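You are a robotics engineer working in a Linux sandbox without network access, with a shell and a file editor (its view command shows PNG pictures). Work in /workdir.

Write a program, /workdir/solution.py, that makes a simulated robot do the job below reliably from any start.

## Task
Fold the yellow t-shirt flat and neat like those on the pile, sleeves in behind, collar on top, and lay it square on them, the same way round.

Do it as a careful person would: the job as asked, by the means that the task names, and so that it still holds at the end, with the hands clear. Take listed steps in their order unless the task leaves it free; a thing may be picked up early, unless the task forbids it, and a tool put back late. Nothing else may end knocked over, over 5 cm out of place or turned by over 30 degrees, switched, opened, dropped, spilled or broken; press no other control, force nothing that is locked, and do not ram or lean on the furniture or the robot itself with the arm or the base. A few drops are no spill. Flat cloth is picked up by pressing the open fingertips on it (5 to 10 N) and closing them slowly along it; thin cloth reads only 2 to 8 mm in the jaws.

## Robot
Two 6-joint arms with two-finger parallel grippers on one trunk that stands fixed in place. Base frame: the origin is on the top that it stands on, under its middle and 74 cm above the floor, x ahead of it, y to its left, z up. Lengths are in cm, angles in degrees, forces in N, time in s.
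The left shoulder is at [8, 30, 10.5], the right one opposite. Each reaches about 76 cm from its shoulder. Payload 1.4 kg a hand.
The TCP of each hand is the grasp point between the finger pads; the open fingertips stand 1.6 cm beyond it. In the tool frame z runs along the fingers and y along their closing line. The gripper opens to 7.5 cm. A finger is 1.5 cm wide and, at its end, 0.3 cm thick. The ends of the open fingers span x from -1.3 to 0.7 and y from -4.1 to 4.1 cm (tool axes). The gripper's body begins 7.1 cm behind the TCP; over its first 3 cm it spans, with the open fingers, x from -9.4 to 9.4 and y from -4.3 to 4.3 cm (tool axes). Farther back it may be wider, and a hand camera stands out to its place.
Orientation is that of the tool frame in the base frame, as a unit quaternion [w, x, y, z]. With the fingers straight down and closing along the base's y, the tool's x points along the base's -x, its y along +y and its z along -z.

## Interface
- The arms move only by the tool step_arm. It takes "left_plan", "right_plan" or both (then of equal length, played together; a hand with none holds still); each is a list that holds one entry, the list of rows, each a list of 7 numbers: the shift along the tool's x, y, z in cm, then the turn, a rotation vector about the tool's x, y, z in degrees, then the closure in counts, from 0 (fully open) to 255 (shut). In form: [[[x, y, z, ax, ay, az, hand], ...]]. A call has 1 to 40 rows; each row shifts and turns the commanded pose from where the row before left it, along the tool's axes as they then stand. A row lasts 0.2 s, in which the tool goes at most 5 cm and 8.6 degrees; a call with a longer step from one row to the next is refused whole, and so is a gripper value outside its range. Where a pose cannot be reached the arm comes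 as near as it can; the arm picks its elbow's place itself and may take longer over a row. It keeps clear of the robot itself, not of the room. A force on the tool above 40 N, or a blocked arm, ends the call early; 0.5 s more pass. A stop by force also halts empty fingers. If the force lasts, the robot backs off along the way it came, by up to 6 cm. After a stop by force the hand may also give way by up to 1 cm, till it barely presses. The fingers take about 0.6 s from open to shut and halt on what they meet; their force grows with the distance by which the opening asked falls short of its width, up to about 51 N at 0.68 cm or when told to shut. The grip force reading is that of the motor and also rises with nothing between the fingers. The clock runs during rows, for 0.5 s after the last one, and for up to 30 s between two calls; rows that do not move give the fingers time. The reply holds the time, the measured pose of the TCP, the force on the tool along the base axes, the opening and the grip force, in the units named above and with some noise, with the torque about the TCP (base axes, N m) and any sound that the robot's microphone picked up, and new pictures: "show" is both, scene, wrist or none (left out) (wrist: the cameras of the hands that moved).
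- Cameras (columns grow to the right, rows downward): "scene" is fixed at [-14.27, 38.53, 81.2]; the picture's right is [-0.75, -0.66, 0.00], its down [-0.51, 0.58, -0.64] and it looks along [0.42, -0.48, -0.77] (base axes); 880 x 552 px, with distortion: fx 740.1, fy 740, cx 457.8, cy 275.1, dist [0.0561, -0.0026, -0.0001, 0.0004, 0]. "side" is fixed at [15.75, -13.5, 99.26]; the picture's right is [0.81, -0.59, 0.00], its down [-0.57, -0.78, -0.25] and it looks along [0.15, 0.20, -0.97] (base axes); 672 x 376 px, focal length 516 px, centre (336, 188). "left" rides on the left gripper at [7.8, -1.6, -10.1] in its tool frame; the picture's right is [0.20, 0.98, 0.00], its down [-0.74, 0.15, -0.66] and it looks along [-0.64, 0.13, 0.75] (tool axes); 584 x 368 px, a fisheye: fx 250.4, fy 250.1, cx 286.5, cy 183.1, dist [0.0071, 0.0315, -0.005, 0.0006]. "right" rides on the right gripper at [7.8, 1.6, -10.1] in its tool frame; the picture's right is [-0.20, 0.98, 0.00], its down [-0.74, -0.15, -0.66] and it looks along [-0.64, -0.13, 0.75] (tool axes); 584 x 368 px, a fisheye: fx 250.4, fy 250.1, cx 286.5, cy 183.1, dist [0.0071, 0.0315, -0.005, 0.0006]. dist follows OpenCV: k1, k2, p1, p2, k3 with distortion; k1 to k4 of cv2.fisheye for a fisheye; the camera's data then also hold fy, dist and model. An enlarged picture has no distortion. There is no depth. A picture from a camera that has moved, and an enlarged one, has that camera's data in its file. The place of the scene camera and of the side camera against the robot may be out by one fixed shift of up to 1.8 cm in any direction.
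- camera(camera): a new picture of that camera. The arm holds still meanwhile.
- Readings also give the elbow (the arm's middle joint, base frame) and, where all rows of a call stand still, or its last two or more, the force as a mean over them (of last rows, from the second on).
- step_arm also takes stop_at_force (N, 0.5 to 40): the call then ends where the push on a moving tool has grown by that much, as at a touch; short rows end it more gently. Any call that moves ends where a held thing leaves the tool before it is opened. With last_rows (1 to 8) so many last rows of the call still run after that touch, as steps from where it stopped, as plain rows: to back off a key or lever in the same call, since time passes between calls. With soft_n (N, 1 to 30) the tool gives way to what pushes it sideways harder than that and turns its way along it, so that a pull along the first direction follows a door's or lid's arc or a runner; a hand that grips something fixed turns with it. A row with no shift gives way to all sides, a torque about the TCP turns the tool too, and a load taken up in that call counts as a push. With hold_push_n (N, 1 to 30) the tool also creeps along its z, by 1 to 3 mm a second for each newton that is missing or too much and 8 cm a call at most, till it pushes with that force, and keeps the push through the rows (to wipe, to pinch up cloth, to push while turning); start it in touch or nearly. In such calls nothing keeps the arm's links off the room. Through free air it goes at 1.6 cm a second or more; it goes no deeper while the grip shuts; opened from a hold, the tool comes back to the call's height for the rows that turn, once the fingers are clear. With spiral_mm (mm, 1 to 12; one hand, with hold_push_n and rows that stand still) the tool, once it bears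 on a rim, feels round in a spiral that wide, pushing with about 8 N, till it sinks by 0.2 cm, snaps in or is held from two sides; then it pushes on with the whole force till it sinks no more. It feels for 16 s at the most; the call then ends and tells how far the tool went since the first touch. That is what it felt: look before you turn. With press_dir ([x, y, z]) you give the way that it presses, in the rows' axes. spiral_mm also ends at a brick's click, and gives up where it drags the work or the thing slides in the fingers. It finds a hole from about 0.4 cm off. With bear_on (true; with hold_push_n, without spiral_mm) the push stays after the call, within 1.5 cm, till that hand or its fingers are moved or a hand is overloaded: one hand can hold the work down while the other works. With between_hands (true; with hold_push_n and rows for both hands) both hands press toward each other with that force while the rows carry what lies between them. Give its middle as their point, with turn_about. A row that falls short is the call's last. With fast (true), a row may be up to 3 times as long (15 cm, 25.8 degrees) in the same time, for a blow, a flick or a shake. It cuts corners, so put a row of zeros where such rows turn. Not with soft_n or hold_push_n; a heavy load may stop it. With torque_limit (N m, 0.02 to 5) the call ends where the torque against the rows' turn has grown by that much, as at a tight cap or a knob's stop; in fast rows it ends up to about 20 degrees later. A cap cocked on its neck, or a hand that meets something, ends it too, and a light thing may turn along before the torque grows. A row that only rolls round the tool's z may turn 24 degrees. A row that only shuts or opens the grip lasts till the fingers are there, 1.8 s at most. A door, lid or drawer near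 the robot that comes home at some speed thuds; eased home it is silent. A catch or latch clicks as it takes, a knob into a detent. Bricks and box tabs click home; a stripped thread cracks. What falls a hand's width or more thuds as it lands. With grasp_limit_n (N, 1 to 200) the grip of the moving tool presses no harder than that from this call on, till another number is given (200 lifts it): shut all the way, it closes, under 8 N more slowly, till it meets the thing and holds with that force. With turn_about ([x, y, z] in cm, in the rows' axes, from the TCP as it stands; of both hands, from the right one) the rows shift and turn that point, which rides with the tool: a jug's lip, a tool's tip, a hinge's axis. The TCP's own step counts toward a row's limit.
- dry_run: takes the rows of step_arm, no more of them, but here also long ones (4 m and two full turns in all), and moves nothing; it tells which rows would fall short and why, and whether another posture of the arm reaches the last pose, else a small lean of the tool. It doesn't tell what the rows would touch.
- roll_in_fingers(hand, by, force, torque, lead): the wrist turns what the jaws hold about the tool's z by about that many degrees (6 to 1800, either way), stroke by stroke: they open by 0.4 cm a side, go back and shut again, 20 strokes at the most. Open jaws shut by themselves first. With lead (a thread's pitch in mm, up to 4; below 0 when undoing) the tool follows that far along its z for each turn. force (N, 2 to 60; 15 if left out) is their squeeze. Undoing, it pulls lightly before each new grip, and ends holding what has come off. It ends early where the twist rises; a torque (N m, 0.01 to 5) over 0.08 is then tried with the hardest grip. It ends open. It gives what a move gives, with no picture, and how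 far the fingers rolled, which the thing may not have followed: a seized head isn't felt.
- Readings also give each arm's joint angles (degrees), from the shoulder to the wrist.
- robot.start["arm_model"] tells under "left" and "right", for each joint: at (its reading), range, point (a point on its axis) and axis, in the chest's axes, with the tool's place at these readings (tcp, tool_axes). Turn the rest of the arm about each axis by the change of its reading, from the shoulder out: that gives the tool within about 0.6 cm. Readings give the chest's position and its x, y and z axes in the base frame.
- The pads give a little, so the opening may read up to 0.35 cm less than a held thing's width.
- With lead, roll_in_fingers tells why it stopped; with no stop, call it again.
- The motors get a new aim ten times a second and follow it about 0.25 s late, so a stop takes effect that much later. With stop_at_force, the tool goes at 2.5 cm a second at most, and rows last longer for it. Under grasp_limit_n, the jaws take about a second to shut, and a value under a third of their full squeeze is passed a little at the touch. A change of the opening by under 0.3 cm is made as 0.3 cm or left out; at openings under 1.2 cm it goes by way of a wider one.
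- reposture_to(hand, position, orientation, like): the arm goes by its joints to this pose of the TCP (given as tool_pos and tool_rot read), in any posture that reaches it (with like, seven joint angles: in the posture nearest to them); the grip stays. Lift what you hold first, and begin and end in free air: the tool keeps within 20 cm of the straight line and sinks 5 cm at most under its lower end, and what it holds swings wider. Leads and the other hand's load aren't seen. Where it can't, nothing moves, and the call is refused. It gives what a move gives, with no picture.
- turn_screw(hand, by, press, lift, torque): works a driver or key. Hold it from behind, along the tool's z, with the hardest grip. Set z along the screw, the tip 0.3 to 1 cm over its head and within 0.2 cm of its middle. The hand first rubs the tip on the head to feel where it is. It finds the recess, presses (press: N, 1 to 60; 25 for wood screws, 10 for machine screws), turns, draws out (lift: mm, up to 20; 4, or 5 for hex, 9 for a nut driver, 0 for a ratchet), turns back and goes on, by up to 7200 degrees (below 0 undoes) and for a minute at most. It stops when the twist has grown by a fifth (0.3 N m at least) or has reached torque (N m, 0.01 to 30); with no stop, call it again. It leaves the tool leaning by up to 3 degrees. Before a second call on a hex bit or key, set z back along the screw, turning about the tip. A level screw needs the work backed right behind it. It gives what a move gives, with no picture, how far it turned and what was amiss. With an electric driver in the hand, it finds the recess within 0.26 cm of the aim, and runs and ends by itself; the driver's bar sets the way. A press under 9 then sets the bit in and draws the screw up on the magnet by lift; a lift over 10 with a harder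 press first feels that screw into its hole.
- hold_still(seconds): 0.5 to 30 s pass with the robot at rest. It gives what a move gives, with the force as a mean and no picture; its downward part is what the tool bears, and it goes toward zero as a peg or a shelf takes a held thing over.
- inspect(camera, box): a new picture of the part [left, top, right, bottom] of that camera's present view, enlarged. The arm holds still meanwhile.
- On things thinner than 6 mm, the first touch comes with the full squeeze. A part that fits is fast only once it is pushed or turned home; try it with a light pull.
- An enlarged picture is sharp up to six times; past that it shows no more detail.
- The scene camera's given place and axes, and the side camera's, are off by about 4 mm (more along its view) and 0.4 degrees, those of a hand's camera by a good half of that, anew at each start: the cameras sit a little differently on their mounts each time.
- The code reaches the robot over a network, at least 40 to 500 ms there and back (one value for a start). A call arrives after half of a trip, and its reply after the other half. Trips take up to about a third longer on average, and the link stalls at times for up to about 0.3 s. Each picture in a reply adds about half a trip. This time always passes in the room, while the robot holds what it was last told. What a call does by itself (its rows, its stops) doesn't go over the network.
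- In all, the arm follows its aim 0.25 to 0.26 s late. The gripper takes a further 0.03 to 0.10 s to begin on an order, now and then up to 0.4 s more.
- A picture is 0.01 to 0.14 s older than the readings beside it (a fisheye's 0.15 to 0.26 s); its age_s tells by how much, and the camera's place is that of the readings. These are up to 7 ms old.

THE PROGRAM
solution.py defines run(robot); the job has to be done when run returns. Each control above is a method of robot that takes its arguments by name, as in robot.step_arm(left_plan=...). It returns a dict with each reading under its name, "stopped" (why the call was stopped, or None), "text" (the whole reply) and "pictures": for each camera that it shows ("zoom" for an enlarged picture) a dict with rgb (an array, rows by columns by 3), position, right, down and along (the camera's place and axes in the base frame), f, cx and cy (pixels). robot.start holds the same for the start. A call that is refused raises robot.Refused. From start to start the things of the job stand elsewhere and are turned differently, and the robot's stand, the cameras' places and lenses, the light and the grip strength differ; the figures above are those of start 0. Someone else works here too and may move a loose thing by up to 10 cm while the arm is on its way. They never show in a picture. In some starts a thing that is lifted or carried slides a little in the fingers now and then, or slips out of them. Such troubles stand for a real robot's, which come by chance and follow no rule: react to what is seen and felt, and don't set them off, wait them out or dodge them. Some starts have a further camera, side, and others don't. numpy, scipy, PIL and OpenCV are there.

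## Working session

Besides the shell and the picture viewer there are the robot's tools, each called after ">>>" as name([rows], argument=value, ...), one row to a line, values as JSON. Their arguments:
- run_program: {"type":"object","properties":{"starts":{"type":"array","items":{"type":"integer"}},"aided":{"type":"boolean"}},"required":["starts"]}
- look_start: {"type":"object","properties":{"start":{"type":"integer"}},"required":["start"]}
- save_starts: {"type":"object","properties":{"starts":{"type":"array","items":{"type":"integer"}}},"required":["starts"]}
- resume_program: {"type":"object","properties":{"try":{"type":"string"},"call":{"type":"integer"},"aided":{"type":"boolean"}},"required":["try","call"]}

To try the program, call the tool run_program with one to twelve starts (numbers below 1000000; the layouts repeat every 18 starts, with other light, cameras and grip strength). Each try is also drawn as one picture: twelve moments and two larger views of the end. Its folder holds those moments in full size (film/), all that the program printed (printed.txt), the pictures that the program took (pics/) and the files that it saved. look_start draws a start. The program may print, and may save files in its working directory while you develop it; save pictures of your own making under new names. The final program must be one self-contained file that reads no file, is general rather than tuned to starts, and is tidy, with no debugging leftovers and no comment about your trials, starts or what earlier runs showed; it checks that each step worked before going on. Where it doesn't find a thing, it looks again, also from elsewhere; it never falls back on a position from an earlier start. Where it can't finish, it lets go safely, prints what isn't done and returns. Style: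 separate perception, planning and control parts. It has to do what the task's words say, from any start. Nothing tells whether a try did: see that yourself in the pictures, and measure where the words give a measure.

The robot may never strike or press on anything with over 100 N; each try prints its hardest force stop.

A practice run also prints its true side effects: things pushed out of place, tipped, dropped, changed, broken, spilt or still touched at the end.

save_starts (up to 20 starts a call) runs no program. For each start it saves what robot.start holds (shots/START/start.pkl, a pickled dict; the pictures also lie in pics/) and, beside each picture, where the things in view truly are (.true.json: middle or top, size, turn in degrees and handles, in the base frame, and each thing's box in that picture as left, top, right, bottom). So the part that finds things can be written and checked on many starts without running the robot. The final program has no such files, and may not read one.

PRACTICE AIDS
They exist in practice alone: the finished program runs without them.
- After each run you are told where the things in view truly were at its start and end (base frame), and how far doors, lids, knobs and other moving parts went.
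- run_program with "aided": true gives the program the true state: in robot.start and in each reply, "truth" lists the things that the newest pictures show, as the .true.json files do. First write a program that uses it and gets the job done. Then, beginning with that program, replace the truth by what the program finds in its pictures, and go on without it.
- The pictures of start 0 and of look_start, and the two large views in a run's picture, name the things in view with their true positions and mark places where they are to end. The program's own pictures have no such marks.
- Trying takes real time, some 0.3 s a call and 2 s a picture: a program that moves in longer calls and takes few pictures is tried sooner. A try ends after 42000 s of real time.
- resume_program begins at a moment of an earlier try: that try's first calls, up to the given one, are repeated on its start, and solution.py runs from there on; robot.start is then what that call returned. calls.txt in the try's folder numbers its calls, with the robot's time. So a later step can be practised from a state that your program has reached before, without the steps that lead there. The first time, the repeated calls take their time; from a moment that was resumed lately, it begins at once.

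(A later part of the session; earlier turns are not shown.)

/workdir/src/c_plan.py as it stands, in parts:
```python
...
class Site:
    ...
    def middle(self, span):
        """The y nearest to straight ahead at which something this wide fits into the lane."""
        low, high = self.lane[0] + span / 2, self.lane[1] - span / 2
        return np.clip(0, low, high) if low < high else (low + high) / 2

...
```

```bash
cd /workdir && python tmp/q12.py 1 2>&1 | cut -c1-220
```

```text
040_start72 1 (45, 0, 0.0) w0.82 0.82 z2.2 z0 0.1 W19.9 perr [0.2 1.7] kerr [-0.2 -0.2] tip 6.0 sl 0.0/0.0 c [0.3 0.9] seen [-0.7  0.6] a -1.0 aerr 0.4
040_start74 1 (45, 0, 7.5) w0.90 0.82 z2.2 z0 0.3 W18.3 perr [0. 1.] kerr [-0.5  0.3] tip 4.1 sl 0.0/0.0 c [1.2 1.3] seen [-0.4  1. ] a -1.0 aerr -0.0
040_start75 1 (45, 20, -3.0) w0.81 0.76 z2.3 z0 0.4 W19.1 perr [0.1 1. ] kerr [-0.8 -0.4] tip 4.7 sl 0.0/0.1 c [1.  0.9] seen [-0.7  1.5] a -2.0 aerr 5.5
040_start77 1 (45, -10, 7.5) w0.88 0.78 z2.4 z0 -0.0 W18.7 perr [-2.1  1.7] kerr [-1.3  0.8] tip 5.1 sl 0.0/0.0 c [0.3 0.8] seen [-1.   0.8] a 3.0 aerr 4.4
040_start79 1 (45, 0, 18.0) w0.78 0.74 z1.9 z0 0.2 W18.9 perr [-0.5  0.9] kerr [-0.9 -0.7] tip 4.2 sl 0.0/1.4 c [ 2.3 -1.9] seen [ 0.7 -0.3] a -3.0 aerr 3.0
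040_start83 1 (30, 10, 0.0) w0.87 0.84 z2.4 z0 1.0 W19.1 perr [-0.3  0.5] kerr [-0.6 -0. ] tip 4.3 sl 0.0/0.2 c [1.9 0.1] seen [ 0.4 -0.4] a 4.0 aerr -0.1
040_start99 1 (45, 10, -19.5) w0.86 0.78 z2.0 z0 0.4 W18.8 perr [1.1 0.5] kerr [-0.6  0.4] tip 4.3 sl 0.0/0.0 c [1.1 0.2] seen [-0.9 -0. ] a -1.0 aerr 1.5
041_start102 1 (45, 0, 3.0) w0.92 0.85 z2.1 z0 0.3 W18.7 perr [-0.7  1.1] kerr [-1.3  0.6] tip 4.3 sl 0.0/0.0 c [1.4 1.2] seen [-0.   0.7] a 1.0 aerr 2.2
041_start103 1 (30, 30, 0.0) w0.88 0.82 z2.5 z0 1.2 W18.1 perr [-1.   0.5] kerr [-0.7  0.5] tip 8.7 sl 0.0/0.0 c [1.3 6.5] seen [-2.8  5.3] a 6.0 aerr 0.4
041_start104 1 (45, 10, 0.0) w0.79 0.76 z2.5 z0 0.8 W19.1 perr [ 0.2 -0.6] kerr [-1.2 -0.4] tip 2.8 sl 0.0/2.3 c [ 1.6 -3.2] seen [-1.9 -1.1] a 1.0 aerr 3.6
041_start106 1 (45, 20, 0.0) w0.86 0.81 z2.5 z0 0.5 W20.4 perr [1.  0.5] kerr [-0.7 -0.9] tip 5.1 sl 0.0/0.0 c [ 1.4 -0.1] seen [-0.5 -0.1] a -5.0 aerr -2.8
041_start115 1 (45, 0, 16.5) w0.82 0.79 z2.1 z0 0.2 W19.7 perr [-0.2  1.4] kerr [-0.7 -0.3] tip 5.4 sl 0.0/0.0 c [2.3 0.1] seen [ 1.  -0.5] a 11.0 aerr 2.9
041_start92 1 (45, 0, 9.0) w0.88 0.84 z2.1 z0 0.3 W18.7 perr [-0.2  0.6] kerr [-0.5 -0.7] tip 3.8 sl 0.0/1.0 c [ 0.3 -0.4] seen [-2.  -0.1] a 3.0 aerr 0.8
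041_start93 1 (45, 20, -3.0) w0.85 0.77 z2.2 z0 0.4 W18.8 perr [-0.   0.8] kerr [-0.6 -0.1] tip 4.3 sl 0.0/0.4 c [ 0.5 -0.4] seen [-1.4  0.2] a 3.0 aerr 5.4
043_start121 1 (30, 30, 0.0) w0.88 0.83 z2.6 z0 1.3 W19.7 perr [-0.6  0.7] kerr [-0.4  0.4] tip 5.2 sl 0.0/0.1 c [1.4 1.4] seen [-0.   1.3] a 2.0 aerr 0.5
043_start122 1 (45, 10, 0.0) w0.91 0.86 z2.4 z0 0.8 W18.5 perr [ 0.4 -0.3] kerr [-1.2 -0.4] tip 3.0 sl 1.1/1.7 c [1.7 0.2] seen [0.5 0.5] a 2.0 aerr 3.1
043_start130 1 (45, 0, 3.0) w0.84 0.81 z2.1 z0 0.4 W18.7 perr [-0.3  1.1] kerr [-0.4 -0.1] tip 5.0 sl 0.0/0.0 c [1.1 0.6] seen [-0.5  0.8] a -2.0 aerr -0.7
043_start133 1 (45, 0, 16.5) w0.78 0.74 z2.1 z0 0.2 W19.7 perr [-0.5  1.2] kerr [-0.7  0.4] tip 4.8 sl 0.0/0.0 c [ 0.9 -0.5] seen [-0.4 -1. ] a 5.0 aerr 4.3
043_start135 1 (45, 0, -19.5) w0.86 0.81 z2.2 z0 0.4 W18.5 perr [1.4 0.5] kerr [-0.3  0.1] tip 3.6 sl 3.0/3.2 c [ 0.7 -2.3] seen [-1.2 -2.3] a 3.0 aerr 1.3
043_start151 1 (45, 0, 16.5) w0.82 0.74 z2.3 z0 0.2 W19.5 perr [-0.8  1.4] kerr [-0.8 -0.4] tip 4.9 sl 3.0/1.6 c [1.3 1.3] seen [-1.4  0.5] a 10.0 aerr 4.7
043_start153 1 (45, 10, -18.0) w0.94 0.91 z2.2 z0 0.4 W19.2 perr [1.3 0.8] kerr [-0.4  0.7] tip 4.1 sl 0.0/0.0 c [0.9 1.5] seen [-0.7  1. ] a -0.0 aerr 0.7
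043_start169 1 (45, 0, 16.5) w0.78 0.73 z2.2 z0 0.2 W19.6 perr [-0.2  1.9] kerr [-0.7  0.5] tip 5.2 sl 0.0/0.0 c [1.4 0.2] seen [ 0.5 -0.1] a 10.0 aerr 3.7
043_start171 1 (45, 10, -18.0) w0.90 0.85 z2.2 z0 0.4 W18.4 perr [1.1 0.9] kerr [-0.7  0.3] tip 4.0 sl 0.0/0.0 c [1. 0.] seen [-1.1 -0.3] a -1.0 aerr 0.8
043_start187 1 (45, 0, 16.5) w0.95 0.87 z2.2 z0 0.2 W19.0 perr [-0.3  1. ] kerr [-0.8 -0.4] tip 3.8 sl 3.0/1.0 c [2.1 1.9] seen [-1.  -0.4] a -6.0 aerr 4.2
043_start205 1 (45, 0, 16.5) w0.78 0.74 z2.2 z0 0.2 W18.9 perr [-0.4  0.9] kerr [-0.8 -0.4] tip 4.2 sl 1.1/0.1 c [2.4 0.2] seen [-0.  -1.1] a 4.0 aerr 3.4
043_start223 1 (45, 0, 16.5) w0.88 0.84 z2.2 z0 0.2 W19.4 perr [-0.2  1.6] kerr [-1.   0.1] tip 4.8 sl 3.0/0.8 c [2.9 3.2] seen [0.4 0.5] a 5.0 aerr 2.6
046_start189 1 (45, 10, -18.0) w0.83 0.79 z2.2 z0 0.4 W19.2 perr [1.5 0.7] kerr [-0.2  0.3] tip 3.5 sl 0.0/0.0 c [ 0.2 -0.6] seen [-1.4 -0.6] a -9.0 aerr -0.0
046_start207 1 (45, 0, -19.5) w0.96 0.94 z2.2 z0 0.4 W19.0 perr [1.3 0.6] kerr [-0.4  0.4] tip 3.5 sl 0.5/0.3 c [0.8 0.3] seen [-1.1 -0.1] a 1.0 aerr 0.9
046_start225 1 (45, 0, -18.0) w0.66 0.62 z2.2 z0 0.4 W20.1 perr [1.1 0.6] kerr [-0.4 -0.6] tip 3.6 sl 1.8/1.7 c [-1.7 -2.7] seen [-2.8 -2.3] a -9.0 aerr 0.6
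046_start241 1 (45, 0, 16.5) w0.80 0.74 z2.3 z0 0.2 W19.2 perr [-0.5  1.2] kerr [-0.9 -0.1] tip 3.5 sl 0.0/0.1 c [ 2.2 -1.3] seen [ 1.1 -1.6] a 10.0 aerr 4.0
046_start259 1 (45, 0, 16.5) w0.78 0.78 z2.1 z0 0.2 W18.9 perr [-0.5  1.3] kerr [-1. -0.] tip 3.3 sl 0.0/0.0 c [ 3.  -1.6] seen [ 1. -2.] a 10.0 aerr 4.0
046_start277 1 (45, 0, 16.5) w0.81 0.78 z2.2 z0 0.2 W19.4 perr [-0.3  1.4] kerr [-0.7  0.1] tip 4.2 sl 0.0/0.0 c [ 3.1 -0.9] seen [ 1.7 -1.3] a 7.0 aerr 3.4
046_start313 1 (45, 0, 16.5) w0.84 0.82 z2.2 z0 0.2 W19.3 perr [-0.4  1. ] kerr [-0.4 -0.4] tip 3.5 sl 0.0/0.0 c [ 2.  -0.3] seen [ 1.1 -0.9] a 14.0 aerr 4.2
046_start331 1 (45, 0, 16.5) w0.79 0.79 z2.1 z0 0.2 W19.2 perr [-0.5  1.2] kerr [-0.6 -0.1] tip 3.8 sl 1.1/0.4 c [ 2.3 -0. ] seen [ 0.5 -0.8] a 7.0 aerr 4.3
046_start89 1 (45, 20, 0.0) w0.91 0.78 z2.1 z0 0.5 W20.1 perr [-0.6  3.1] kerr [-0.   1.4] tip 6.7 sl 0.0/0.0 c [1.5 2. ] seen [0.1 1.6] a 5.0 aerr -0.8
046_start96 1 (45, 20, 0.0) w0.82 0.80 z2.3 z0 0.8 W19.2 perr [-0.1 -0. ] kerr [-1.2 -0.2] tip 2.8 sl 0.0/0.0 c [ 1.2 -1.4] seen [-0.1 -1.6] a -4.0 aerr 1.6
047_start109 1 (40, 30, 0.0) w0.95 0.92 z2.3 z0 1.1 W19.0 perr [-0.5  0.9] kerr [-0.9 -0.1] tip 4.5 sl 0.0/0.0 c [1.  0.9] seen [-0.5  1.3] a 3.0 aerr 2.8
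047_start112 1 (45, 0, 3.0) w0.82 0.76 z2.3 z0 0.3 W19.0 perr [-0.3  1. ] kerr [-0.4 -0.2] tip 4.0 sl 0.0/0.0 c [ 1.  -1.4] seen [-0.6 -1.2] a -1.0 aerr -0.2
047_start112 2 (45, 0, 3.0) w0.82 0.82 z2.2 z0 0.4 W18.9 perr [-0.4  1. ] kerr [-0.3 -0.1] tip 4.4 sl 0.0/0.0 c [1.3 0.1] seen [-0.1  0.3] a 0.0 aerr -0.2
047_start113 1 (45, -10, 9.0) w0.73 0.73 z2.0 z0 -0.1 W19.5 perr [-1.7  1.7] kerr [-1.2  1. ] tip 4.4 sl 1.8/1.5 c [ 1.8 -1.2] seen [ 0.6 -1.6] a 7.0 aerr 2.9
047_start114 1 (45, 20, 0.0) w0.71 0.70 z2.2 z0 0.8 W19.9 perr [-0.   0.1] kerr [-1.2 -0.4] tip 3.6 sl 1.4/1.6 c [ 1.  -2.6] seen [-0.2 -2.2] a -0.0 aerr 1.7
047_start114 2 (45, 20, 0.0) w0.88 0.85 z2.4 z0 0.8 W18.5 perr [-0.1  0.2] kerr [-1.5 -0.5] tip 4.1 sl 0.0/0.0 c [1.1 0.1] seen [-0.2  0.8] a -6.0 aerr 1.3
047_start116 1 (45, 20, 0.0) w0.80 0.76 z2.2 z0 -0.1 W20.0 perr [1.8 2.5] kerr [ 0.8 -0.1] tip 6.5 sl 0.0/0.0 c [ 0.8 -1. ] seen [-0.8 -0.9] a 4.0 aerr 1.1
047_start118 1 (45, 10, 0.0) w0.93 0.90 z2.1 z0 0.4 W19.0 perr [-0.5  1.8] kerr [-0.   0.6] tip 5.3 sl 0.0/0.0 c [1.1 2.2] seen [-0.   1.5] a 9.0 aerr 3.0
047_start118 2 (45, 10, 0.0) w0.90 0.84 z2.2 z0 0.4 W18.8 perr [-0.4  1.8] kerr [-0.7  1. ] tip 3.7 sl 0.0/0.0 c [1.9 0.2] seen [ 0.4 -0.6] a 4.0 aerr 1.9
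047_start120 1 (45, -10, 0.0) w0.83 0.78 z2.1 z0 0.3 W18.7 perr [-0.7  1.2] kerr [-0.9  0.9] tip 4.1 sl 0.1/0.0 c [ 1.  -0.2] seen [-0.7 -0.2] a 1.0 aerr 3.4
047_start120 2 (45, -10, 0.0) w0.91 0.86 z2.2 z0 0.3 W18.6 perr [-0.7  1.2] kerr [-1.5  0.9] tip 3.8 sl 0.1/0.0 c [ 1.9 -0.6] seen [ 0.1 -0.7] a -4.0 aerr 3.2
047_start123 1 (45, 10, 0.0) w0.90 0.88 z2.7 z0 1.3 W18.4 perr [ 0.5 -0.8] kerr [-1.8 -0.4] tip 2.2 sl 0.0/0.0 c [ 2.  -0.7] seen [0.1 0.3] a -11.0 aerr -1.9
047_start123 2 (45, 10, 0.0) w0.88 0.82 z2.6 z0 1.2 W19.3 perr [ 0.5 -0.7] kerr [-1.6 -0.3] tip 2.3 sl 0.0/0.0 c [ 1.4 -1.4] seen [-2.1 -1.2] a 2.0 aerr -1.9
047_start124 2 (45, 20, 0.0) w0.89 0.79 z2.3 z0 0.5 W19.5 perr [0.6 1. ] kerr [ 0.1 -1.5] tip 4.4 sl 0.0/0.0 c [-0.  -0.9] seen [-1.3 -1. ] a -3.0 aerr -2.9
047_start124 3 (45, 20, 0.0) w0.82 0.77 z2.2 z0 0.5 W19.7 perr [0.5 0.9] kerr [-0.5 -1.1] tip 4.6 sl 0.2/0.0 c [ 1.1 -1.3] seen [-0.7 -1.7] a -3.0 aerr -2.8
047_start125 1 (45, 20, 0.0) w0.88 0.84 z2.1 z0 0.6 W19.5 perr [-0.6  2.9] kerr [0.1 1.1] tip 6.5 sl 0.0/0.0 c [1.3 1.5] seen [-0.3  2. ] a 5.0 aerr -0.6
047_start139 1 (30, 30, 0.0) w0.90 0.82 z2.5 z0 1.3 W19.0 perr [-0.3  0.7] kerr [-0.3  0.2] tip 4.2 sl 0.0/0.0 c [1.1 0.2] seen [-0.2  0.1] a -1.0 aerr 0.2
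047_start139 2 (30, 30, 0.0) w0.90 0.82 z2.5 z0 1.2 W17.8 perr [-0.5  0.8] kerr [-1.1 -0.1] tip 3.7 sl 0.0/0.0 c [1.  0.6] seen [-2.6  1.2] a 7.0 aerr 0.6
047_start140 1 (45, 10, 0.0) w0.94 0.86 z2.5 z0 0.8 W18.2 perr [ 0.3 -0.5] kerr [-1.1 -0.4] tip 1.6 sl 1.0/1.0 c [ 1.2 -0.7] seen [ 0.  -0.9] a 3.0 aerr 4.4
053_start342 1 (45, 0, 0.0) w0.79 0.74 z2.2 z0 0.1 W18.5 perr [-0.1  1.7] kerr [-0.5 -0.2] tip 4.5 sl 0.0/0.0 c [0.1 0. ] seen [-1.7  0.5] a -4.0 aerr 0.2
053_start343 1 (40, 30, 0.0) w0.76 0.76 z2.4 z0 1.1 W20.0 perr [-0.1  0.7] kerr [-0.4  0.4] tip 4.6 sl 0.0/0.3 c [ 1.4 -0.1] seen [-0.2 -0. ] a 3.0 aerr 1.9
053_start344 1 (45, 0, 7.5) w0.87 0.85 z2.1 z0 0.3 W19.1 perr [-0.5  0.7] kerr [-1.  -0.2] tip 3.7 sl 0.5/0.0 c [0.9 0.2] seen [-0.6 -0.3] a -2.0 aerr 0.8
053_start345 1 (45, 30, -3.0) w0.88 0.82 z2.2 z0 0.5 W19.0 perr [0.4 1. ] kerr [-0.8 -0.3] tip 4.4 sl 0.0/0.0 c [ 1.1 -0.4] seen [-0.9 -0.4] a 5.0 aerr 4.9
053_start346 1 (45, 0, 3.0) w0.91 0.86 z2.1 z0 0.4 W18.4 perr [-0.5  1.2] kerr [-0.8  0.2] tip 3.8 sl 0.0/0.0 c [1.6 1.5] seen [-0.2  1.2] a -1.0 aerr -0.4
053_start347 1 (45, -10, 9.0) w0.86 0.84 z2.0 z0 -0.1 W18.5 perr [-1.7  1.7] kerr [-1.6  1.2] tip 4.3 sl 0.1/0.0 c [1.7 0.4] seen [ 0.4 -0.3] a 6.0 aerr 3.0
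053_start353 1 (35, 20, 0.0) w0.90 0.86 z2.5 z0 1.3 W19.1 perr [0.1 0.8] kerr [ 0.1 -0. ] tip 3.9 sl 0.0/0.0 c [ 1.3 -1.4] seen [-0.1 -1.8] a -1.0 aerr -0.4
053_start353 2 (35, 20, 0.0) w0.94 0.86 z2.7 z0 1.2 W18.6 perr [0.3 0.9] kerr [-0.3  0.1] tip 4.8 sl 0.0/0.3 c [2. 1.] seen [0.3 1.4] a 2.0 aerr -1.1
053_start355 1 (30, 30, 0.0) w0.93 0.87 z2.8 z0 1.2 W18.2 perr [-0.5  0.5] kerr [-0.9 -0. ] tip 3.8 sl 0.0/0.1 c [1.9 1. ] seen [-0.2  1.7] a -1.0 aerr 0.4
057_start400 1 (45, 0, 3.0) w0.85 0.82 z2.2 z0 0.3 W19.6 perr [-0.7  0.9] kerr [-0.5 -0.1] tip 4.5 sl 0.0/0.0 c [1.3 0.7] seen [-0.2  0.9] a 2.0 aerr 0.1
057_start401 1 (45, -10, 9.0) w0.90 0.86 z2.2 z0 -0.1 W19.1 perr [-1.8  1.7] kerr [-1.6  1. ] tip 4.4 sl 0.0/0.0 c [1.5 0.3] seen [0.3 0.5] a 4.0 aerr 3.0
057_start402 1 (45, 20, 0.0) w0.90 0.86 z2.3 z0 0.8 W18.8 perr [-0.   0.1] kerr [-0.9 -0.2] tip 3.2 sl 0.0/0.3 c [ 0.9 -0.1] seen [-0.1  0.2] a 0.0 aerr 2.0
057_start402 2 (45, 20, 0.0) w0.79 0.74 z2.2 z0 0.8 W18.9 perr [-0.   0.1] kerr [-1.5 -0.6] tip 3.1 sl 1.0/1.1 c [ 1.9 -1.3] seen [ 0.1 -0.6] a -2.0 aerr 1.6
057_start403 1 (45, 0, 16.5) w0.77 0.76 z2.2 z0 0.2 W18.4 perr [-0.3  1.2] kerr [-0.6 -0.2] tip 3.8 sl 1.3/0.5 c [ 1.9 -0.2] seen [-0.8 -1.2] a 2.0 aerr 4.2
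057_start404 1 (45, 30, 0.0) w0.84 0.81 z2.0 z0 0.0 W19.0 perr [1.8 2.5] kerr [ 0.6 -0.3] tip 5.6 sl 0.0/0.0 c [ 1.2 -1.9] seen [-0.3 -1.7] a 3.0 aerr 0.5
057_start406 1 (45, 10, 0.0) w0.96 0.91 z2.2 z0 0.3 W18.4 perr [-0.7  1.7] kerr [-0.6  0.4] tip 4.7 sl 0.0/0.1 c [1.4 1.5] seen [-0.2  1.2] a 11.0 aerr 3.3
057_start407 1 (35, 20, 0.0) w0.94 0.90 z2.5 z0 1.3 W19.2 perr [0.  1.1] kerr [-0.7  0.3] tip 4.6 sl 0.0/0.0 c [1.9 1.8] seen [0.  2.1] a -1.0 aerr -0.3
057_start407 2 (35, 20, 0.0) w1.02 0.99 z2.7 z0 1.3 W18.5 perr [0.1 1.2] kerr [-0.   0.5] tip 3.3 sl 0.0/0.0 c [1.3 1.1] seen [-0.   0.9] a 2.0 aerr -1.0
057_start408 1 (45, 0, 0.0) w0.46 0.46 z2.3 z0 0.3 W18.1 perr [-0.8  1.1] kerr [-1.   0.3] tip 3.3 sl 0.0/0.0 c [ 1.1 -3.9] seen [-0.9 -3.1] a 1.0 aerr 3.7
057_start409 1 (30, 30, 0.0) w0.93 0.85 z2.7 z0 1.2 W18.9 perr [-0.4  1. ] kerr [-0.5  0.6] tip 4.5 sl 0.0/0.0 c [1.7 2.6] seen [0.1 1.9] a 4.0 aerr -0.0
057_start410 1 (45, 10, 0.0) w0.74 0.72 z2.6 z0 0.8 W17.6 perr [ 0.2 -0.5] kerr [-1.2 -0.5] tip 1.8 sl 1.7/1.6 c [ 2.1 -2. ] seen [ 0.4 -2.1] a 1.0 aerr 4.1
057_start411 1 (45, 10, 0.0) w0.82 0.82 z2.5 z0 1.1 W18.8 perr [ 0.2 -0.7] kerr [-1.3  0. ] tip 2.3 sl 0.0/0.0 c [ 1.7 -0.2] seen [ 0.4 -0.5] a -5.0 aerr -1.4
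```

```bash
cd /workdir && cat > tmp/q13.py <<'E'
import sys
sys.argv=sys.argv[:1]
exec(open('tmp/q12.py').read())
R=[r for r in R if abs(r['c'][1])<5 and r['shut'][3]>0.6]
lay=lambda r:int(r['d'].split('start')[1])%18
def fit(R,names,y):
    F=dict(one=lambda r:1,w=lambda r:r['shut'][3]-.86,wd=lambda r:r['down'][3]-.81,W=lambda r:r['pk'].width-19,z0=lambda r:r['z0']-.5,
      tip=lambda r:r['down'][1]-4, perr=lambda r:r['perr'][1],kerr=lambda r:r['kerr'][1],
      rel=lambda r:r['down'][1]-r['perr'][1]-(r['pk'].width/2-5.6), slant=lambda r:r['T'][1]-45, skew=lambda r:r['T'][2], off=lambda r:abs(r['T'][3]),
      sl=lambda r:r.get('slide',0), L=lambda r:r['pk'].length-22, rad=lambda r:np.hypot(r['pile0'].middle()[0]-8,abs(r['pile0'].middle()[1])-30)-25)
    A=np.array([[F[n](r) for n in names] for r in R]); Y=np.array([y(r) for r in R])
    c,*_=np.linalg.lstsq(A,Y,rcond=None); res=Y-A@c
    se=np.sqrt(np.diag(np.linalg.inv(A.T@A))*res.var()*len(Y)/(len(Y)-len(c)))
    print(len(Y),'sd %.2f -> %.2f'%(Y.std(),res.std()),' '.join('%s %.2f(%.2f)'%t for t in zip(names,c,se)))
    return res
for name,S in (('all non-foot',[r for r in R if lay(r) not in (7,9)]),('recent',[r for r in R if lay(r) not in (7,9) and r['d']>='046']),('foot',[r for r in R if lay(r) in (7,9)])):
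  print(name)
  for yn,y in (('c',lambda r:r['c'][1]),('seen',lambda r:r['seen'][1])):
    print(yn)
    for names in (['one','w','rel'],['one','w','rel','W'],['one','w','rel','W','sl'],['one','w','rel','W','kerr','perr'],['one','w','rel','W','kerr','perr','sl'],['one','w','rel','W','z0','rad','sl']):
        res=fit(S,names,y)
  res=fit(S,['one','w','rel','W'],lambda r:r['c'][1])
  for l in range(18): print(l,[round(x,1) for x,r in zip(res,S) if lay(r)==l],end=';')
  print()
E
python tmp/q13.py
```

```text
all non-foot
c
54 sd 1.22 -> 0.88 one 0.46(0.22) w 12.17(2.03) rel 0.81(0.28)
54 sd 1.22 -> 0.88 one 0.44(0.22) w 12.77(2.15) rel 0.78(0.28) W 0.20(0.23)
54 sd 1.22 -> 0.88 one 0.45(0.22) w 12.32(2.57) rel 0.75(0.30) W 0.18(0.24) sl -0.12(0.36)
54 sd 1.22 -> 0.65 one 0.44(0.22) w 9.71(1.69) rel 1.18(0.22) W -0.02(0.19) kerr 0.83(0.21) perr 0.25(0.14)
54 sd 1.22 -> 0.64 one 0.42(0.22) w 10.20(1.96) rel 1.22(0.24) W -0.00(0.19) kerr 0.83(0.21) perr 0.27(0.15) sl 0.14(0.28)
54 sd 1.22 -> 0.84 one 0.57(0.23) w 14.19(2.70) rel 0.89(0.30) W 0.18(0.24) z0 -0.56(0.40) rad 0.01(0.05) sl 0.03(0.36)
seen
54 sd 1.13 -> 0.78 one 0.73(0.19) w 10.51(1.79) rel 1.12(0.25)
54 sd 1.13 -> 0.78 one 0.73(0.19) w 10.51(1.91) rel 1.12(0.25) W -0.00(0.21)
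54 sd 1.13 -> 0.77 one 0.74(0.19) w 9.55(2.27) rel 1.06(0.26) W -0.05(0.21) sl -0.26(0.32)
54 sd 1.13 -> 0.64 one 0.77(0.21) w 8.20(1.66) rel 1.44(0.22) W -0.14(0.19) kerr 0.68(0.20) perr 0.15(0.14)
54 sd 1.13 -> 0.63 one 0.78(0.22) w 7.93(1.93) rel 1.42(0.23) W -0.15(0.19) kerr 0.68(0.21) perr 0.14(0.14) sl -0.08(0.27)
54 sd 1.13 -> 0.75 one 0.76(0.20) w 10.91(2.42) rel 1.13(0.27) W -0.02(0.21) z0 -0.02(0.36) rad 0.06(0.05) sl -0.17(0.32)
54 sd 1.22 -> 0.88 one 0.44(0.22) w 12.77(2.15) rel 0.78(0.28) W 0.20(0.23)
0 [np.float64(0.8), np.float64(1.2)];1 [np.float64(-0.4), np.float64(1.0)];2 [np.float64(0.9), np.float64(-0.7), np.float64(0.3)];3 [np.float64(1.3), np.float64(-0.5), np.float64(-0.7)];4 [np.float64(0.4), np.float64(-0.6), np.float64(0.6), np.float64(1.2), np.float64(0.7)];5 [np.float64(0.5), np.float64(1.0), np.float64(0.9), np.float64(0.3)];6 [np.float64(-0.5), np.float64(-0.6), np.float64(-0.6), np.float64(-0.4), np.float64(-0.2)];7 [];8 [np.float64(-0.5), np.float64(-1.4)];9 [];10 [np.float64(1.2), np.float64(0.8), np.float64(0.4)];11 [np.float64(-0.3), np.float64(-1.7), np.float64(-0.5), np.float64(0.7), np.float64(-0.1)];12 [np.float64(0.4), np.float64(0.5), np.float64(-0.8)];13 [np.float64(0.4), np.float64(-0.4), np.float64(0.2), np.float64(0.0), np.float64(1.5)];14 [np.float64(-2.4), np.float64(-0.5), np.float64(-0.9), np.float64(0.0)];15 [np.float64(-1.1), np.float64(-1.4), np.float64(0.5)];16 [np.float64(-0.8), np.float64(-1.3), np.float64(-1.0)];17 [np.float64(1.4), np.float64(1.1)];
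recent
c
41 sd 1.22 -> 0.87 one 0.40(0.29) w 11.70(2.13) rel 0.71(0.34)
41 sd 1.22 -> 0.86 one 0.40(0.29) w 12.32(2.25) rel 0.70(0.34) W 0.23(0.26)
41 sd 1.22 -> 0.86 one 0.40(0.29) w 11.62(2.90) rel 0.66(0.36) W 0.19(0.28) sl -0.16(0.41)
41 sd 1.22 -> 0.62 one 0.55(0.27) w 9.48(1.75) rel 1.16(0.27) W 0.00(0.22) kerr 0.95(0.22) perr 0.11(0.15)
41 sd 1.22 -> 0.62 one 0.55(0.28) w 9.51(2.19) rel 1.16(0.28) W 0.01(0.22) kerr 0.95(0.23) perr 0.11(0.16) sl 0.01(0.31)
41 sd 1.22 -> 0.83 one 0.60(0.33) w 12.94(3.14) rel 0.84(0.38) W 0.18(0.28) z0 -0.57(0.45) rad -0.01(0.06) sl -0.04(0.42)
seen
41 sd 1.22 -> 0.82 one 0.76(0.27) w 10.89(2.00) rel 1.14(0.32)
41 sd 1.22 -> 0.82 one 0.76(0.28) w 11.11(2.14) rel 1.14(0.32) W 0.08(0.25)
41 sd 1.22 -> 0.82 one 0.76(0.28) w 10.36(2.75) rel 1.09(0.34) W 0.04(0.26) sl -0.17(0.39)
41 sd 1.22 -> 0.64 one 0.93(0.29) w 8.76(1.81) rel 1.54(0.28) W -0.09(0.22) kerr 0.84(0.23) perr 0.06(0.16)
41 sd 1.22 -> 0.64 one 0.93(0.29) w 8.59(2.27) rel 1.53(0.29) W -0.10(0.23) kerr 0.84(0.24) perr 0.06(0.16) sl -0.04(0.32)
41 sd 1.22 -> 0.80 one 0.83(0.31) w 11.49(3.02) rel 1.18(0.37) W 0.03(0.27) z0 -0.14(0.44) rad 0.03(0.06) sl -0.11(0.41)
41 sd 1.22 -> 0.86 one 0.40(0.29) w 12.32(2.25) rel 0.70(0.34) W 0.23(0.26)
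0 [np.float64(1.2)];1 [np.float64(-0.4), np.float64(0.9)];2 [np.float64(0.3)];3 [np.float64(-0.7)];4 [np.float64(-0.6), np.float64(0.6), np.float64(1.2), np.float64(0.7)];5 [np.float64(0.9), np.float64(0.9), np.float64(0.2)];6 [np.float64(-0.6), np.float64(-0.7), np.float64(-0.6), np.float64(-0.4), np.float64(-0.2)];7 [];8 [np.float64(-0.6), np.float64(-1.4)];9 [];10 [np.float64(1.3), np.float64(0.7), np.float64(0.4)];11 [np.float64(-1.7), np.float64(-0.4), np.float64(0.7), np.float64(-0.1)];12 [np.float64(0.5), np.float64(-0.8)];13 [np.float64(-0.4), np.float64(0.3), np.float64(0.1), np.float64(1.6)];14 [np.float64(-0.9), np.float64(-0.0)];15 [np.float64(-1.1), np.float64(-1.4), np.float64(0.5)];16 [np.float64(-1.3), np.float64(-1.0)];17 [np.float64(1.3), np.float64(1.1)];
foot
c
21 sd 1.37 -> 1.09 one 0.46(0.57) w 11.60(3.81) rel 0.26(0.56)
21 sd 1.37 -> 0.99 one 0.44(0.54) w 14.24(3.81) rel 0.34(0.53) W 1.19(0.62)
21 sd 1.37 -> 0.93 one 0.18(0.55) w 13.70(3.73) rel 0.33(0.51) W 1.16(0.60) sl 0.28(0.20)
21 sd 1.37 -> 0.78 one -1.15(0.71) w 15.78(3.57) rel 0.53(0.45) W 0.71(0.55) kerr -0.39(0.59) perr 1.78(0.60)
21 sd 1.37 -> 0.73 one -1.41(0.71) w 14.16(3.61) rel 0.48(0.44) W 0.67(0.53) kerr 0.03(0.64) perr 1.72(0.58) sl 0.28(0.19)
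21 sd 1.37 -> 0.72 one 2.58(1.81) w 13.17(3.51) rel 0.57(0.43) W 0.84(0.52) z0 23.12(14.28) rad -1.38(0.68) sl 0.27(0.17)
seen
21 sd 0.87 -> 0.65 one 0.08(0.34) w 6.34(2.28) rel 0.62(0.34)
21 sd 0.87 -> 0.57 one 0.07(0.31) w 8.11(2.22) rel 0.67(0.31) W 0.79(0.36)
21 sd 0.87 -> 0.57 one 0.13(0.34) w 8.25(2.27) rel 0.68(0.31) W 0.80(0.37) sl -0.07(0.12)
21 sd 0.87 -> 0.52 one -0.59(0.47) w 8.10(2.37) rel 0.73(0.30) W 0.59(0.36) kerr 0.09(0.39) perr 0.70(0.40)
21 sd 0.87 -> 0.51 one -0.52(0.50) w 8.56(2.54) rel 0.74(0.31) W 0.60(0.37) kerr -0.03(0.45) perr 0.72(0.41) sl -0.08(0.13)
21 sd 0.87 -> 0.54 one 0.70(1.34) w 8.27(2.60) rel 0.75(0.32) W 0.71(0.38) z0 5.82(10.58) rad -0.37(0.50) sl -0.08(0.13)
21 sd 1.37 -> 0.99 one 0.44(0.54) w 14.24(3.81) rel 0.34(0.53) W 1.19(0.62)
0 [];1 [];2 [];3 [];4 [];5 [];6 [];7 [np.float64(-0.9), np.float64(-0.5), np.float64(-0.4), np.float64(1.0), np.float64(0.6), np.float64(0.5), np.float64(1.2), np.float64(2.3), np.float64(-0.5), np.float64(-0.1), np.float64(-0.6), np.float64(-0.2), np.float64(0.8), np.float64(1.7)];8 [];9 [np.float64(-0.0), np.float64(-2.0), np.float64(-0.1), np.float64(-0.1), np.float64(-0.4), np.float64(-1.2), np.float64(-1.0)];10 [];11 [];12 [];13 [];14 [];15 [];16 [];17 [];
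```

```bash
cd /workdir && grep -n -A32 "NOTE z0" runs/057_start409/log.txt | cut -c1-200 | head -60; grep -n -A32 "NOTE z0" runs/057_start404/log.txt | cut -c1-200 | head -40
```

```text
755:NOTE z0 1.2410012881069132
756-t=569.7 rows 16 sim 4.4 real 56 
757-    left aim [37.6 11.9  2.  10.8 20.8 35.8  0. ] err [-0.3  0.8  0.7] w 0.93 F [-2.1, 2.3, 1.7]
758-      truth [[26.7, 14.8, 0.6], [29.3, 10.0, 0.9], [33.1, 19.0, 1.0], [36.1, 12.3, 2.2]] neck [27.5, 11.6, 0.2] open 0.24 top 6.6
759-      picture 82 left t=None
760-== h 2 shut tip [37.3 12.8  2.7] 0.93
761-t=574.4 rows 15 sim 4.7 real 115 
762-    left aim [ 30.2  32.9  10.4  28.2  38.7 -14.8   0. ] err [0.  0.9 0.1] w 0.85 F [0.3, -0.9, 1.0]
763-      truth [[24.1, 26.7, 5.2], [22.9, 31.7, 9.2], [31.2, 28.4, 5.9], [29.5, 33.8, 11.5]] neck [23.1, 29.6, 6.6] open 0.17 top 16.7
764-      truth [[24.1, 26.6, 5.3], [23.0, 31.6, 9.3], [31.2, 28.4, 5.8], [29.5, 33.6, 11.6]] neck [23.1, 29.5, 6.7] open 0.17 top 16.8
765-      picture 83 left t=None
766-== h 3 stands tip [30.2 33.8 10.5] 0.85
767-t=576.5 rows 4 sim 2.1 real 52 
768-    left aim [ 27.9  39.2   7.1  41.2  57.  -45.2   0. ] err [-0.4  0.2 -1.3] w 0.85 F [-0.2, -2.1, -1.1]
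769-      truth [[22.3, 30.6, 4.8], [20.2, 37.5, 5.0], [29.7, 33.1, 5.1], [26.7, 40.4, 6.1]] neck [21.0, 33.6, 4.5] open 0.24 top 13.3
770-      truth [[22.3, 30.6, 4.8], [20.3, 37.6, 5.0], [29.7, 33.0, 5.1], [26.8, 40.2, 6.7]] neck [21.0, 33.6, 4.5] open 0.23 top 13.7
771-      picture 84 left t=None
772-== h 4 down tip [27.5 39.4  5.8] 0.85
773-      truth [[22.3, 30.6, 4.8], [20.3, 37.6, 5.0], [29.7, 33.0, 5.1], [26.8, 40.2, 6.8]] neck [21.0, 33.6, 4.5] open 0.23 top 13.7
774-      picture 85 left t=None
775-NOTE slide 0.0
776-t=581.0 rows 11 sim 4.5 real 71 
777-    left aim [ 19.9  45.9  13.   28.2  38.7 -14.8   3. ] err [ 0.1 -0.2 -0.1] w 2.95 F [-0.2, 0.0, -1.5]
778-      truth [[22.3, 30.7, 4.8], [19.9, 38.0, 4.6], [29.7, 33.1, 5.1], [26.6, 40.6, 5.5]] neck [20.9, 33.7, 4.4] open 0.28 top 7.6
779-STEP check_pile 581.0
780-t=583.5 rows 8 sim 2.5 real 2 
781-    left aim [ 28.4  37.2  34.8 119.7  45.   15.    0. ] err [-0.1 -0.3 -0.7] w 0.0 F [-1.4, 0.0, -1.4]
782-      picture 86 left t=None
783-   slab [18.4 33.4] 24.4 laid [0.1 1.9] 4 P47 22.9x19.5 tp0.2 sk1.1 ov0.7 f0.95 c0.2
784-== s40 laid [0.1 1.9] 4 P47 []
785-   ON PILE [[2.6, -1.9], [2.8, 5.8], [10.3, -2.2], [10.0, 6.0], [2.3, 1.4]] {'centre': [30.7, 38.5, 5.2], 'corners': [[18.6, 43.4, 2.6], [25.6, 25.6, 5.0], [42.9, 33.6, 4.9], [35.8, 50.8, 4.9]], '
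786-NOTE edges [0.1 1.1 0.3 3.3] creases 1.6875 flaw 1.3
787-      picture 87 left t=None
1052:NOTE z0 0.03338206080337108
1053-t=819.1 rows 16 sim 4.3 real 35  stops so far: 1
1054-    left aim [39.4 29.7  2.   9.2 15.6 49.9  0. ] err [-0.3 -0.1 -0. ] w 0.84 F [-2.8, 2.6, 0.4]
1055-      truth [[26.3, 36.3, 1.6], [28.9, 28.1, 1.4], [32.3, 36.9, 0.6], [35.4, 31.2, 1.9]] neck [27.6, 29.1, 0.3] open 0.25 top 5.7
1056-      picture 100 left t=None
1057-== h 2 shut tip [39.1 29.6  2. ] 0.84
1058-t=824.0 rows 15 sim 4.9 real 106  stops so far: 1
1059-    left aim [ 31.3  50.1  10.4  31.2  41.2 -17.7   0. ] err [-0.5  0.1 -0.7] w 0.81 F [-0.4, -2.2, -1.4]
1060-      truth [[25.7, 36.9, 2.5], [22.3, 43.6, 6.2], [31.3, 38.4, 4.4], [28.9, 44.5, 6.2]] neck [22.7, 40.5, 4.5] open 0.17 top 14.3
1061-      truth [[25.7, 36.8, 2.2], [22.4, 43.3, 6.3], [31.3, 38.2, 4.3], [28.9, 44.3, 6.3]] neck [22.7, 40.3, 4.5] open 0.17 top 14.4
1062-      picture 101 left t=None
1063-== h 3 stands tip [30.9 50.2  9.7] 0.81
1064-t=827.0 rows 5 sim 3.0 real 70  stops so far: 1
1065-    left aim [ 28.8  56.5   6.1  37.4  50.3 -33.1   0. ] err [-0.1 -0.3 -0.3] w 0.81 F [0.6, -4.3, -0.5]
1066-      truth [[25.6, 38.5, 5.2], [21.2, 48.0, 4.3], [30.1, 43.2, 5.9], [27.7, 48.9, 5.1]] neck [21.7, 44.6, 4.4] open 0.25 top 11.2
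1067-      truth [[25.6, 38.4, 5.1], [21.2, 48.0, 4.3], [30.1, 43.1, 5.9], [27.6, 48.8, 5.1]] neck [21.7, 44.5, 4.4] open 0.25 top 11.3
1068-      picture 102 left t=None
1069-== h 4 down tip [28.7 56.1  5.8] 0.81
1070-      picture 103 left t=None
1071-NOTE slide 0.009882655685385822
1072-t=831.9 rows 11 sim 4.9 real 91  the left forearm leant on something, up to 19 N stops so far: 1
1073-    left aim [20.7 62.9 13.  26.9 35.1 -5.6  3. ] err [ 0.1 -0.4 -0.6] w 3.04 F [-0.2, 1.5, 0.5]
1074-      truth [[25.6, 38.4, 5.1], [21.1, 48.0, 4.3], [30.1, 43.1, 5.9], [27.6, 48.8, 5.2]] neck [21.6, 44.5, 4.4] open 0.28 top 8.2
1075-STEP check_pile 831.9
1076-t=834.5 rows 8 sim 2.6 real 2  stops so far: 1
1077-    left aim [ 25.2  57.5  33.5 134.1  45.   15.    0. ] err [-0.1  0.1 -0.6] w 0.0 F [0.9, -0.3, -0.8]
1078-      picture 104 left t=None
1079-   slab [20.5 47.2] 24.4 laid [-0.3 -1.7] 3 P50 22.4x20.8 tp-2.0 sk0.6 ov0.3 f0.95 c0.4
1080-== s50 laid [-0.3 -1.7] 3 P50 []
1081-   ON PILE [[3.4, -9.9], [2.6, 0.7], [9.3, -7.1], [9.0, -0.9], [1.8, -2.7]] {'centre': [31.4, 49.2, 5.4], 'corners': [[18.7, 53.5, 7.5], [27.4, 36.2, 5.9], [43.1, 45.0, 4.7], [36.1, 61.5, 6.5]], 
1082-NOTE edges [-0.3 -3.3 -0.4 -0.6] creases 6.75 flaw 1.32
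1083-      picture 105 left t=None
1084-== h 5 laid tip [25.1 57.6 32.8] 0.0
```

```bash
cd /workdir && python tmp/seq.py 057; cat tmp/seq.py
```

```text
057_start400 206.9 S k1 k1 k s f F1 F2 F2 PK c c c P(14) P(15)
057_start401 451.6 S k1 k1 k s k h k!R k!R k k k v1 k k s h f f F1 F1 F2 F2 PK c c c P(28) P(29)
057_start402 643.3 S k1 k1 k s s f f F1 F1[1.09] f f F1 F1 F2 F2 PK c c c P(21) k1 k1 k1 k s f f!L s f f F1 F2 F2 PK c c c c P(40) P(41)
057_start403 272.1 S k1 k1 k s s f F1 F1 F2 F2 PK c c c c P(17) P(18)
057_start404 905.1 S k1 k1!N k1!N k1 k1 k1 k s s h s k k k1 k k k!N k k k k!N k!R k k!N k k1 k k k k k!N k s s f F1 F2 F2 PK c c c c P(45) P(46) k1 k1 
057_start405 907.8 S k1 k1 k!N k k1 k k k1 k s s h f F1 F1[1.46] s!N s k1 k!R s k h!R k s k s v1 k k s k k k!N k k s f f F1 F1[1.54] f v1 k!N k!N k1 k!N k k!N k!N 
057_start406 911.8 S k1 k1 k s s h f F1 F1[1.19] f f F1[1.37] f f F1[1.48] v1 k s f f F1[1.03] f!L f!L s f f F1[1.17] f!L f f F1[2.61] v1 k k s h s f!L s f!L v1 k s s f F1 F1 F2 F2 PK c c c P(55) P(56) P(57) k1 
057_start407 752.9 S k1 k1 k s s f f F1 F1 F2 F2 F2 PK c c c P(18) P(19) k1 k s s f F1[1.47] s f F1[3.12] s k1 k s f F1 F1 F2 F2 PK c c c P(42) P(43) P(44)
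057_start408 904.4 S k1 k1 k k f f F1[1.4] f f F1[1.91] f f F1[2.68] f v1 k k s f F1 F1 F2 F2 PK c c c P(29) P(30) P(31) P(32) P(33) P(34) k1 k1 k k k k1 k s s f s f s f v1 
057_start409 914.4 S k1 k1 k s s f F1 F2 F2 PK[1.36] k1 k1 k1 k!N k1 k!N k k k!R s s h f f F1 F1 F2 F2 PK c c c P(34) P(35) k1!N k1 k1 k1 k1 k s!N k s s!R f k k s s f 
057_start410 273.1 S k1 k1 k k s f F1[1.64] f f F1 F2 F2 PK c c c P(18) P(19)
057_start411 305.7 S k1 k1 k k s s f f F1 F1 F2 F2 PK c c c P(18) P(19)
import sys,glob,re
for d in sorted(glob.glob(f'runs/{sys.argv[1]}_*')):
    out=[];n=0
    for l in open(d+'/log.txt'):
        if l.startswith('STEP'):
            n+=1; s=l.split()[1]; t=l.split()[2]
            out.append({'survey':'S','open_up':'','fold_far_side':'F1','fold_hem':'F2','check_packet':'PK','carry':'c','check_pile':f'P({n})'}.get(s,s))
        m=re.match(r'== s\d+ (fold|corner|side|shoulder|sleeve) .*',l)
        if m: out[-1]={'fold':'f','corner':'k','side':'s','shoulder':'h','sleeve':'v'}[m[1]]+('1' if l.count('array')==1 else '')
        if l.startswith('NOTE flaw') and float(l.split()[2])>1: out[-1]+='['+l.split()[2]+']'
        if l.startswith('TROUBLE'): out[-1]+='!'+('L' if 'layer' in l else 'N' if 'no cloth' in l else 'R' if 'reach' in l else '?')
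    print(d[5:],t,' '.join(out))
```

```bash
cd /workdir && cat mont.py; ls runs/057_start405/s*.jpg | wc -l; python mont.py tmp/a.jpg 6 330 $(ls runs/057_start405/s*.jpg | sed -n 3,32p)
```

```text
import cv2, numpy as np, sys
def mont(ims, cols, w, labels=None):
    out=[]
    h=None
    for i,im in enumerate(ims):
        if h is None: h=int(im.shape[0]*w/im.shape[1])
        s=min(w/im.shape[1],h/im.shape[0])
        r=cv2.resize(im,(int(im.shape[1]*s),int(im.shape[0]*s)),interpolation=cv2.INTER_AREA)
        c=np.zeros((h,w,3),np.uint8); c[:r.shape[0],:r.shape[1]]=r if r.ndim==3 else r[...,None]
        if labels: cv2.putText(c,str(labels[i]),(4,16),0,0.5,(0,0,0),3); cv2.putText(c,str(labels[i]),(4,16),0,0.5,(255,255,255),1)
        out.append(c)
    while len(out)%cols: out.append(np.zeros_like(out[0]))
    return np.vstack([np.hstack(out[i:i+cols]) for i in range(0,len(out),cols)])
if __name__=='__main__':
    o,cols,w=sys.argv[1],int(sys.argv[2]),int(sys.argv[3])
    import os; fs=[f for f in sys.argv[4:] if os.path.exists(f)]
    cv2.imwrite(o,mont([cv2.imread(f) for f in fs],cols,w,['/'.join(f.split('/')[-3:]) for f in fs]))
51
```

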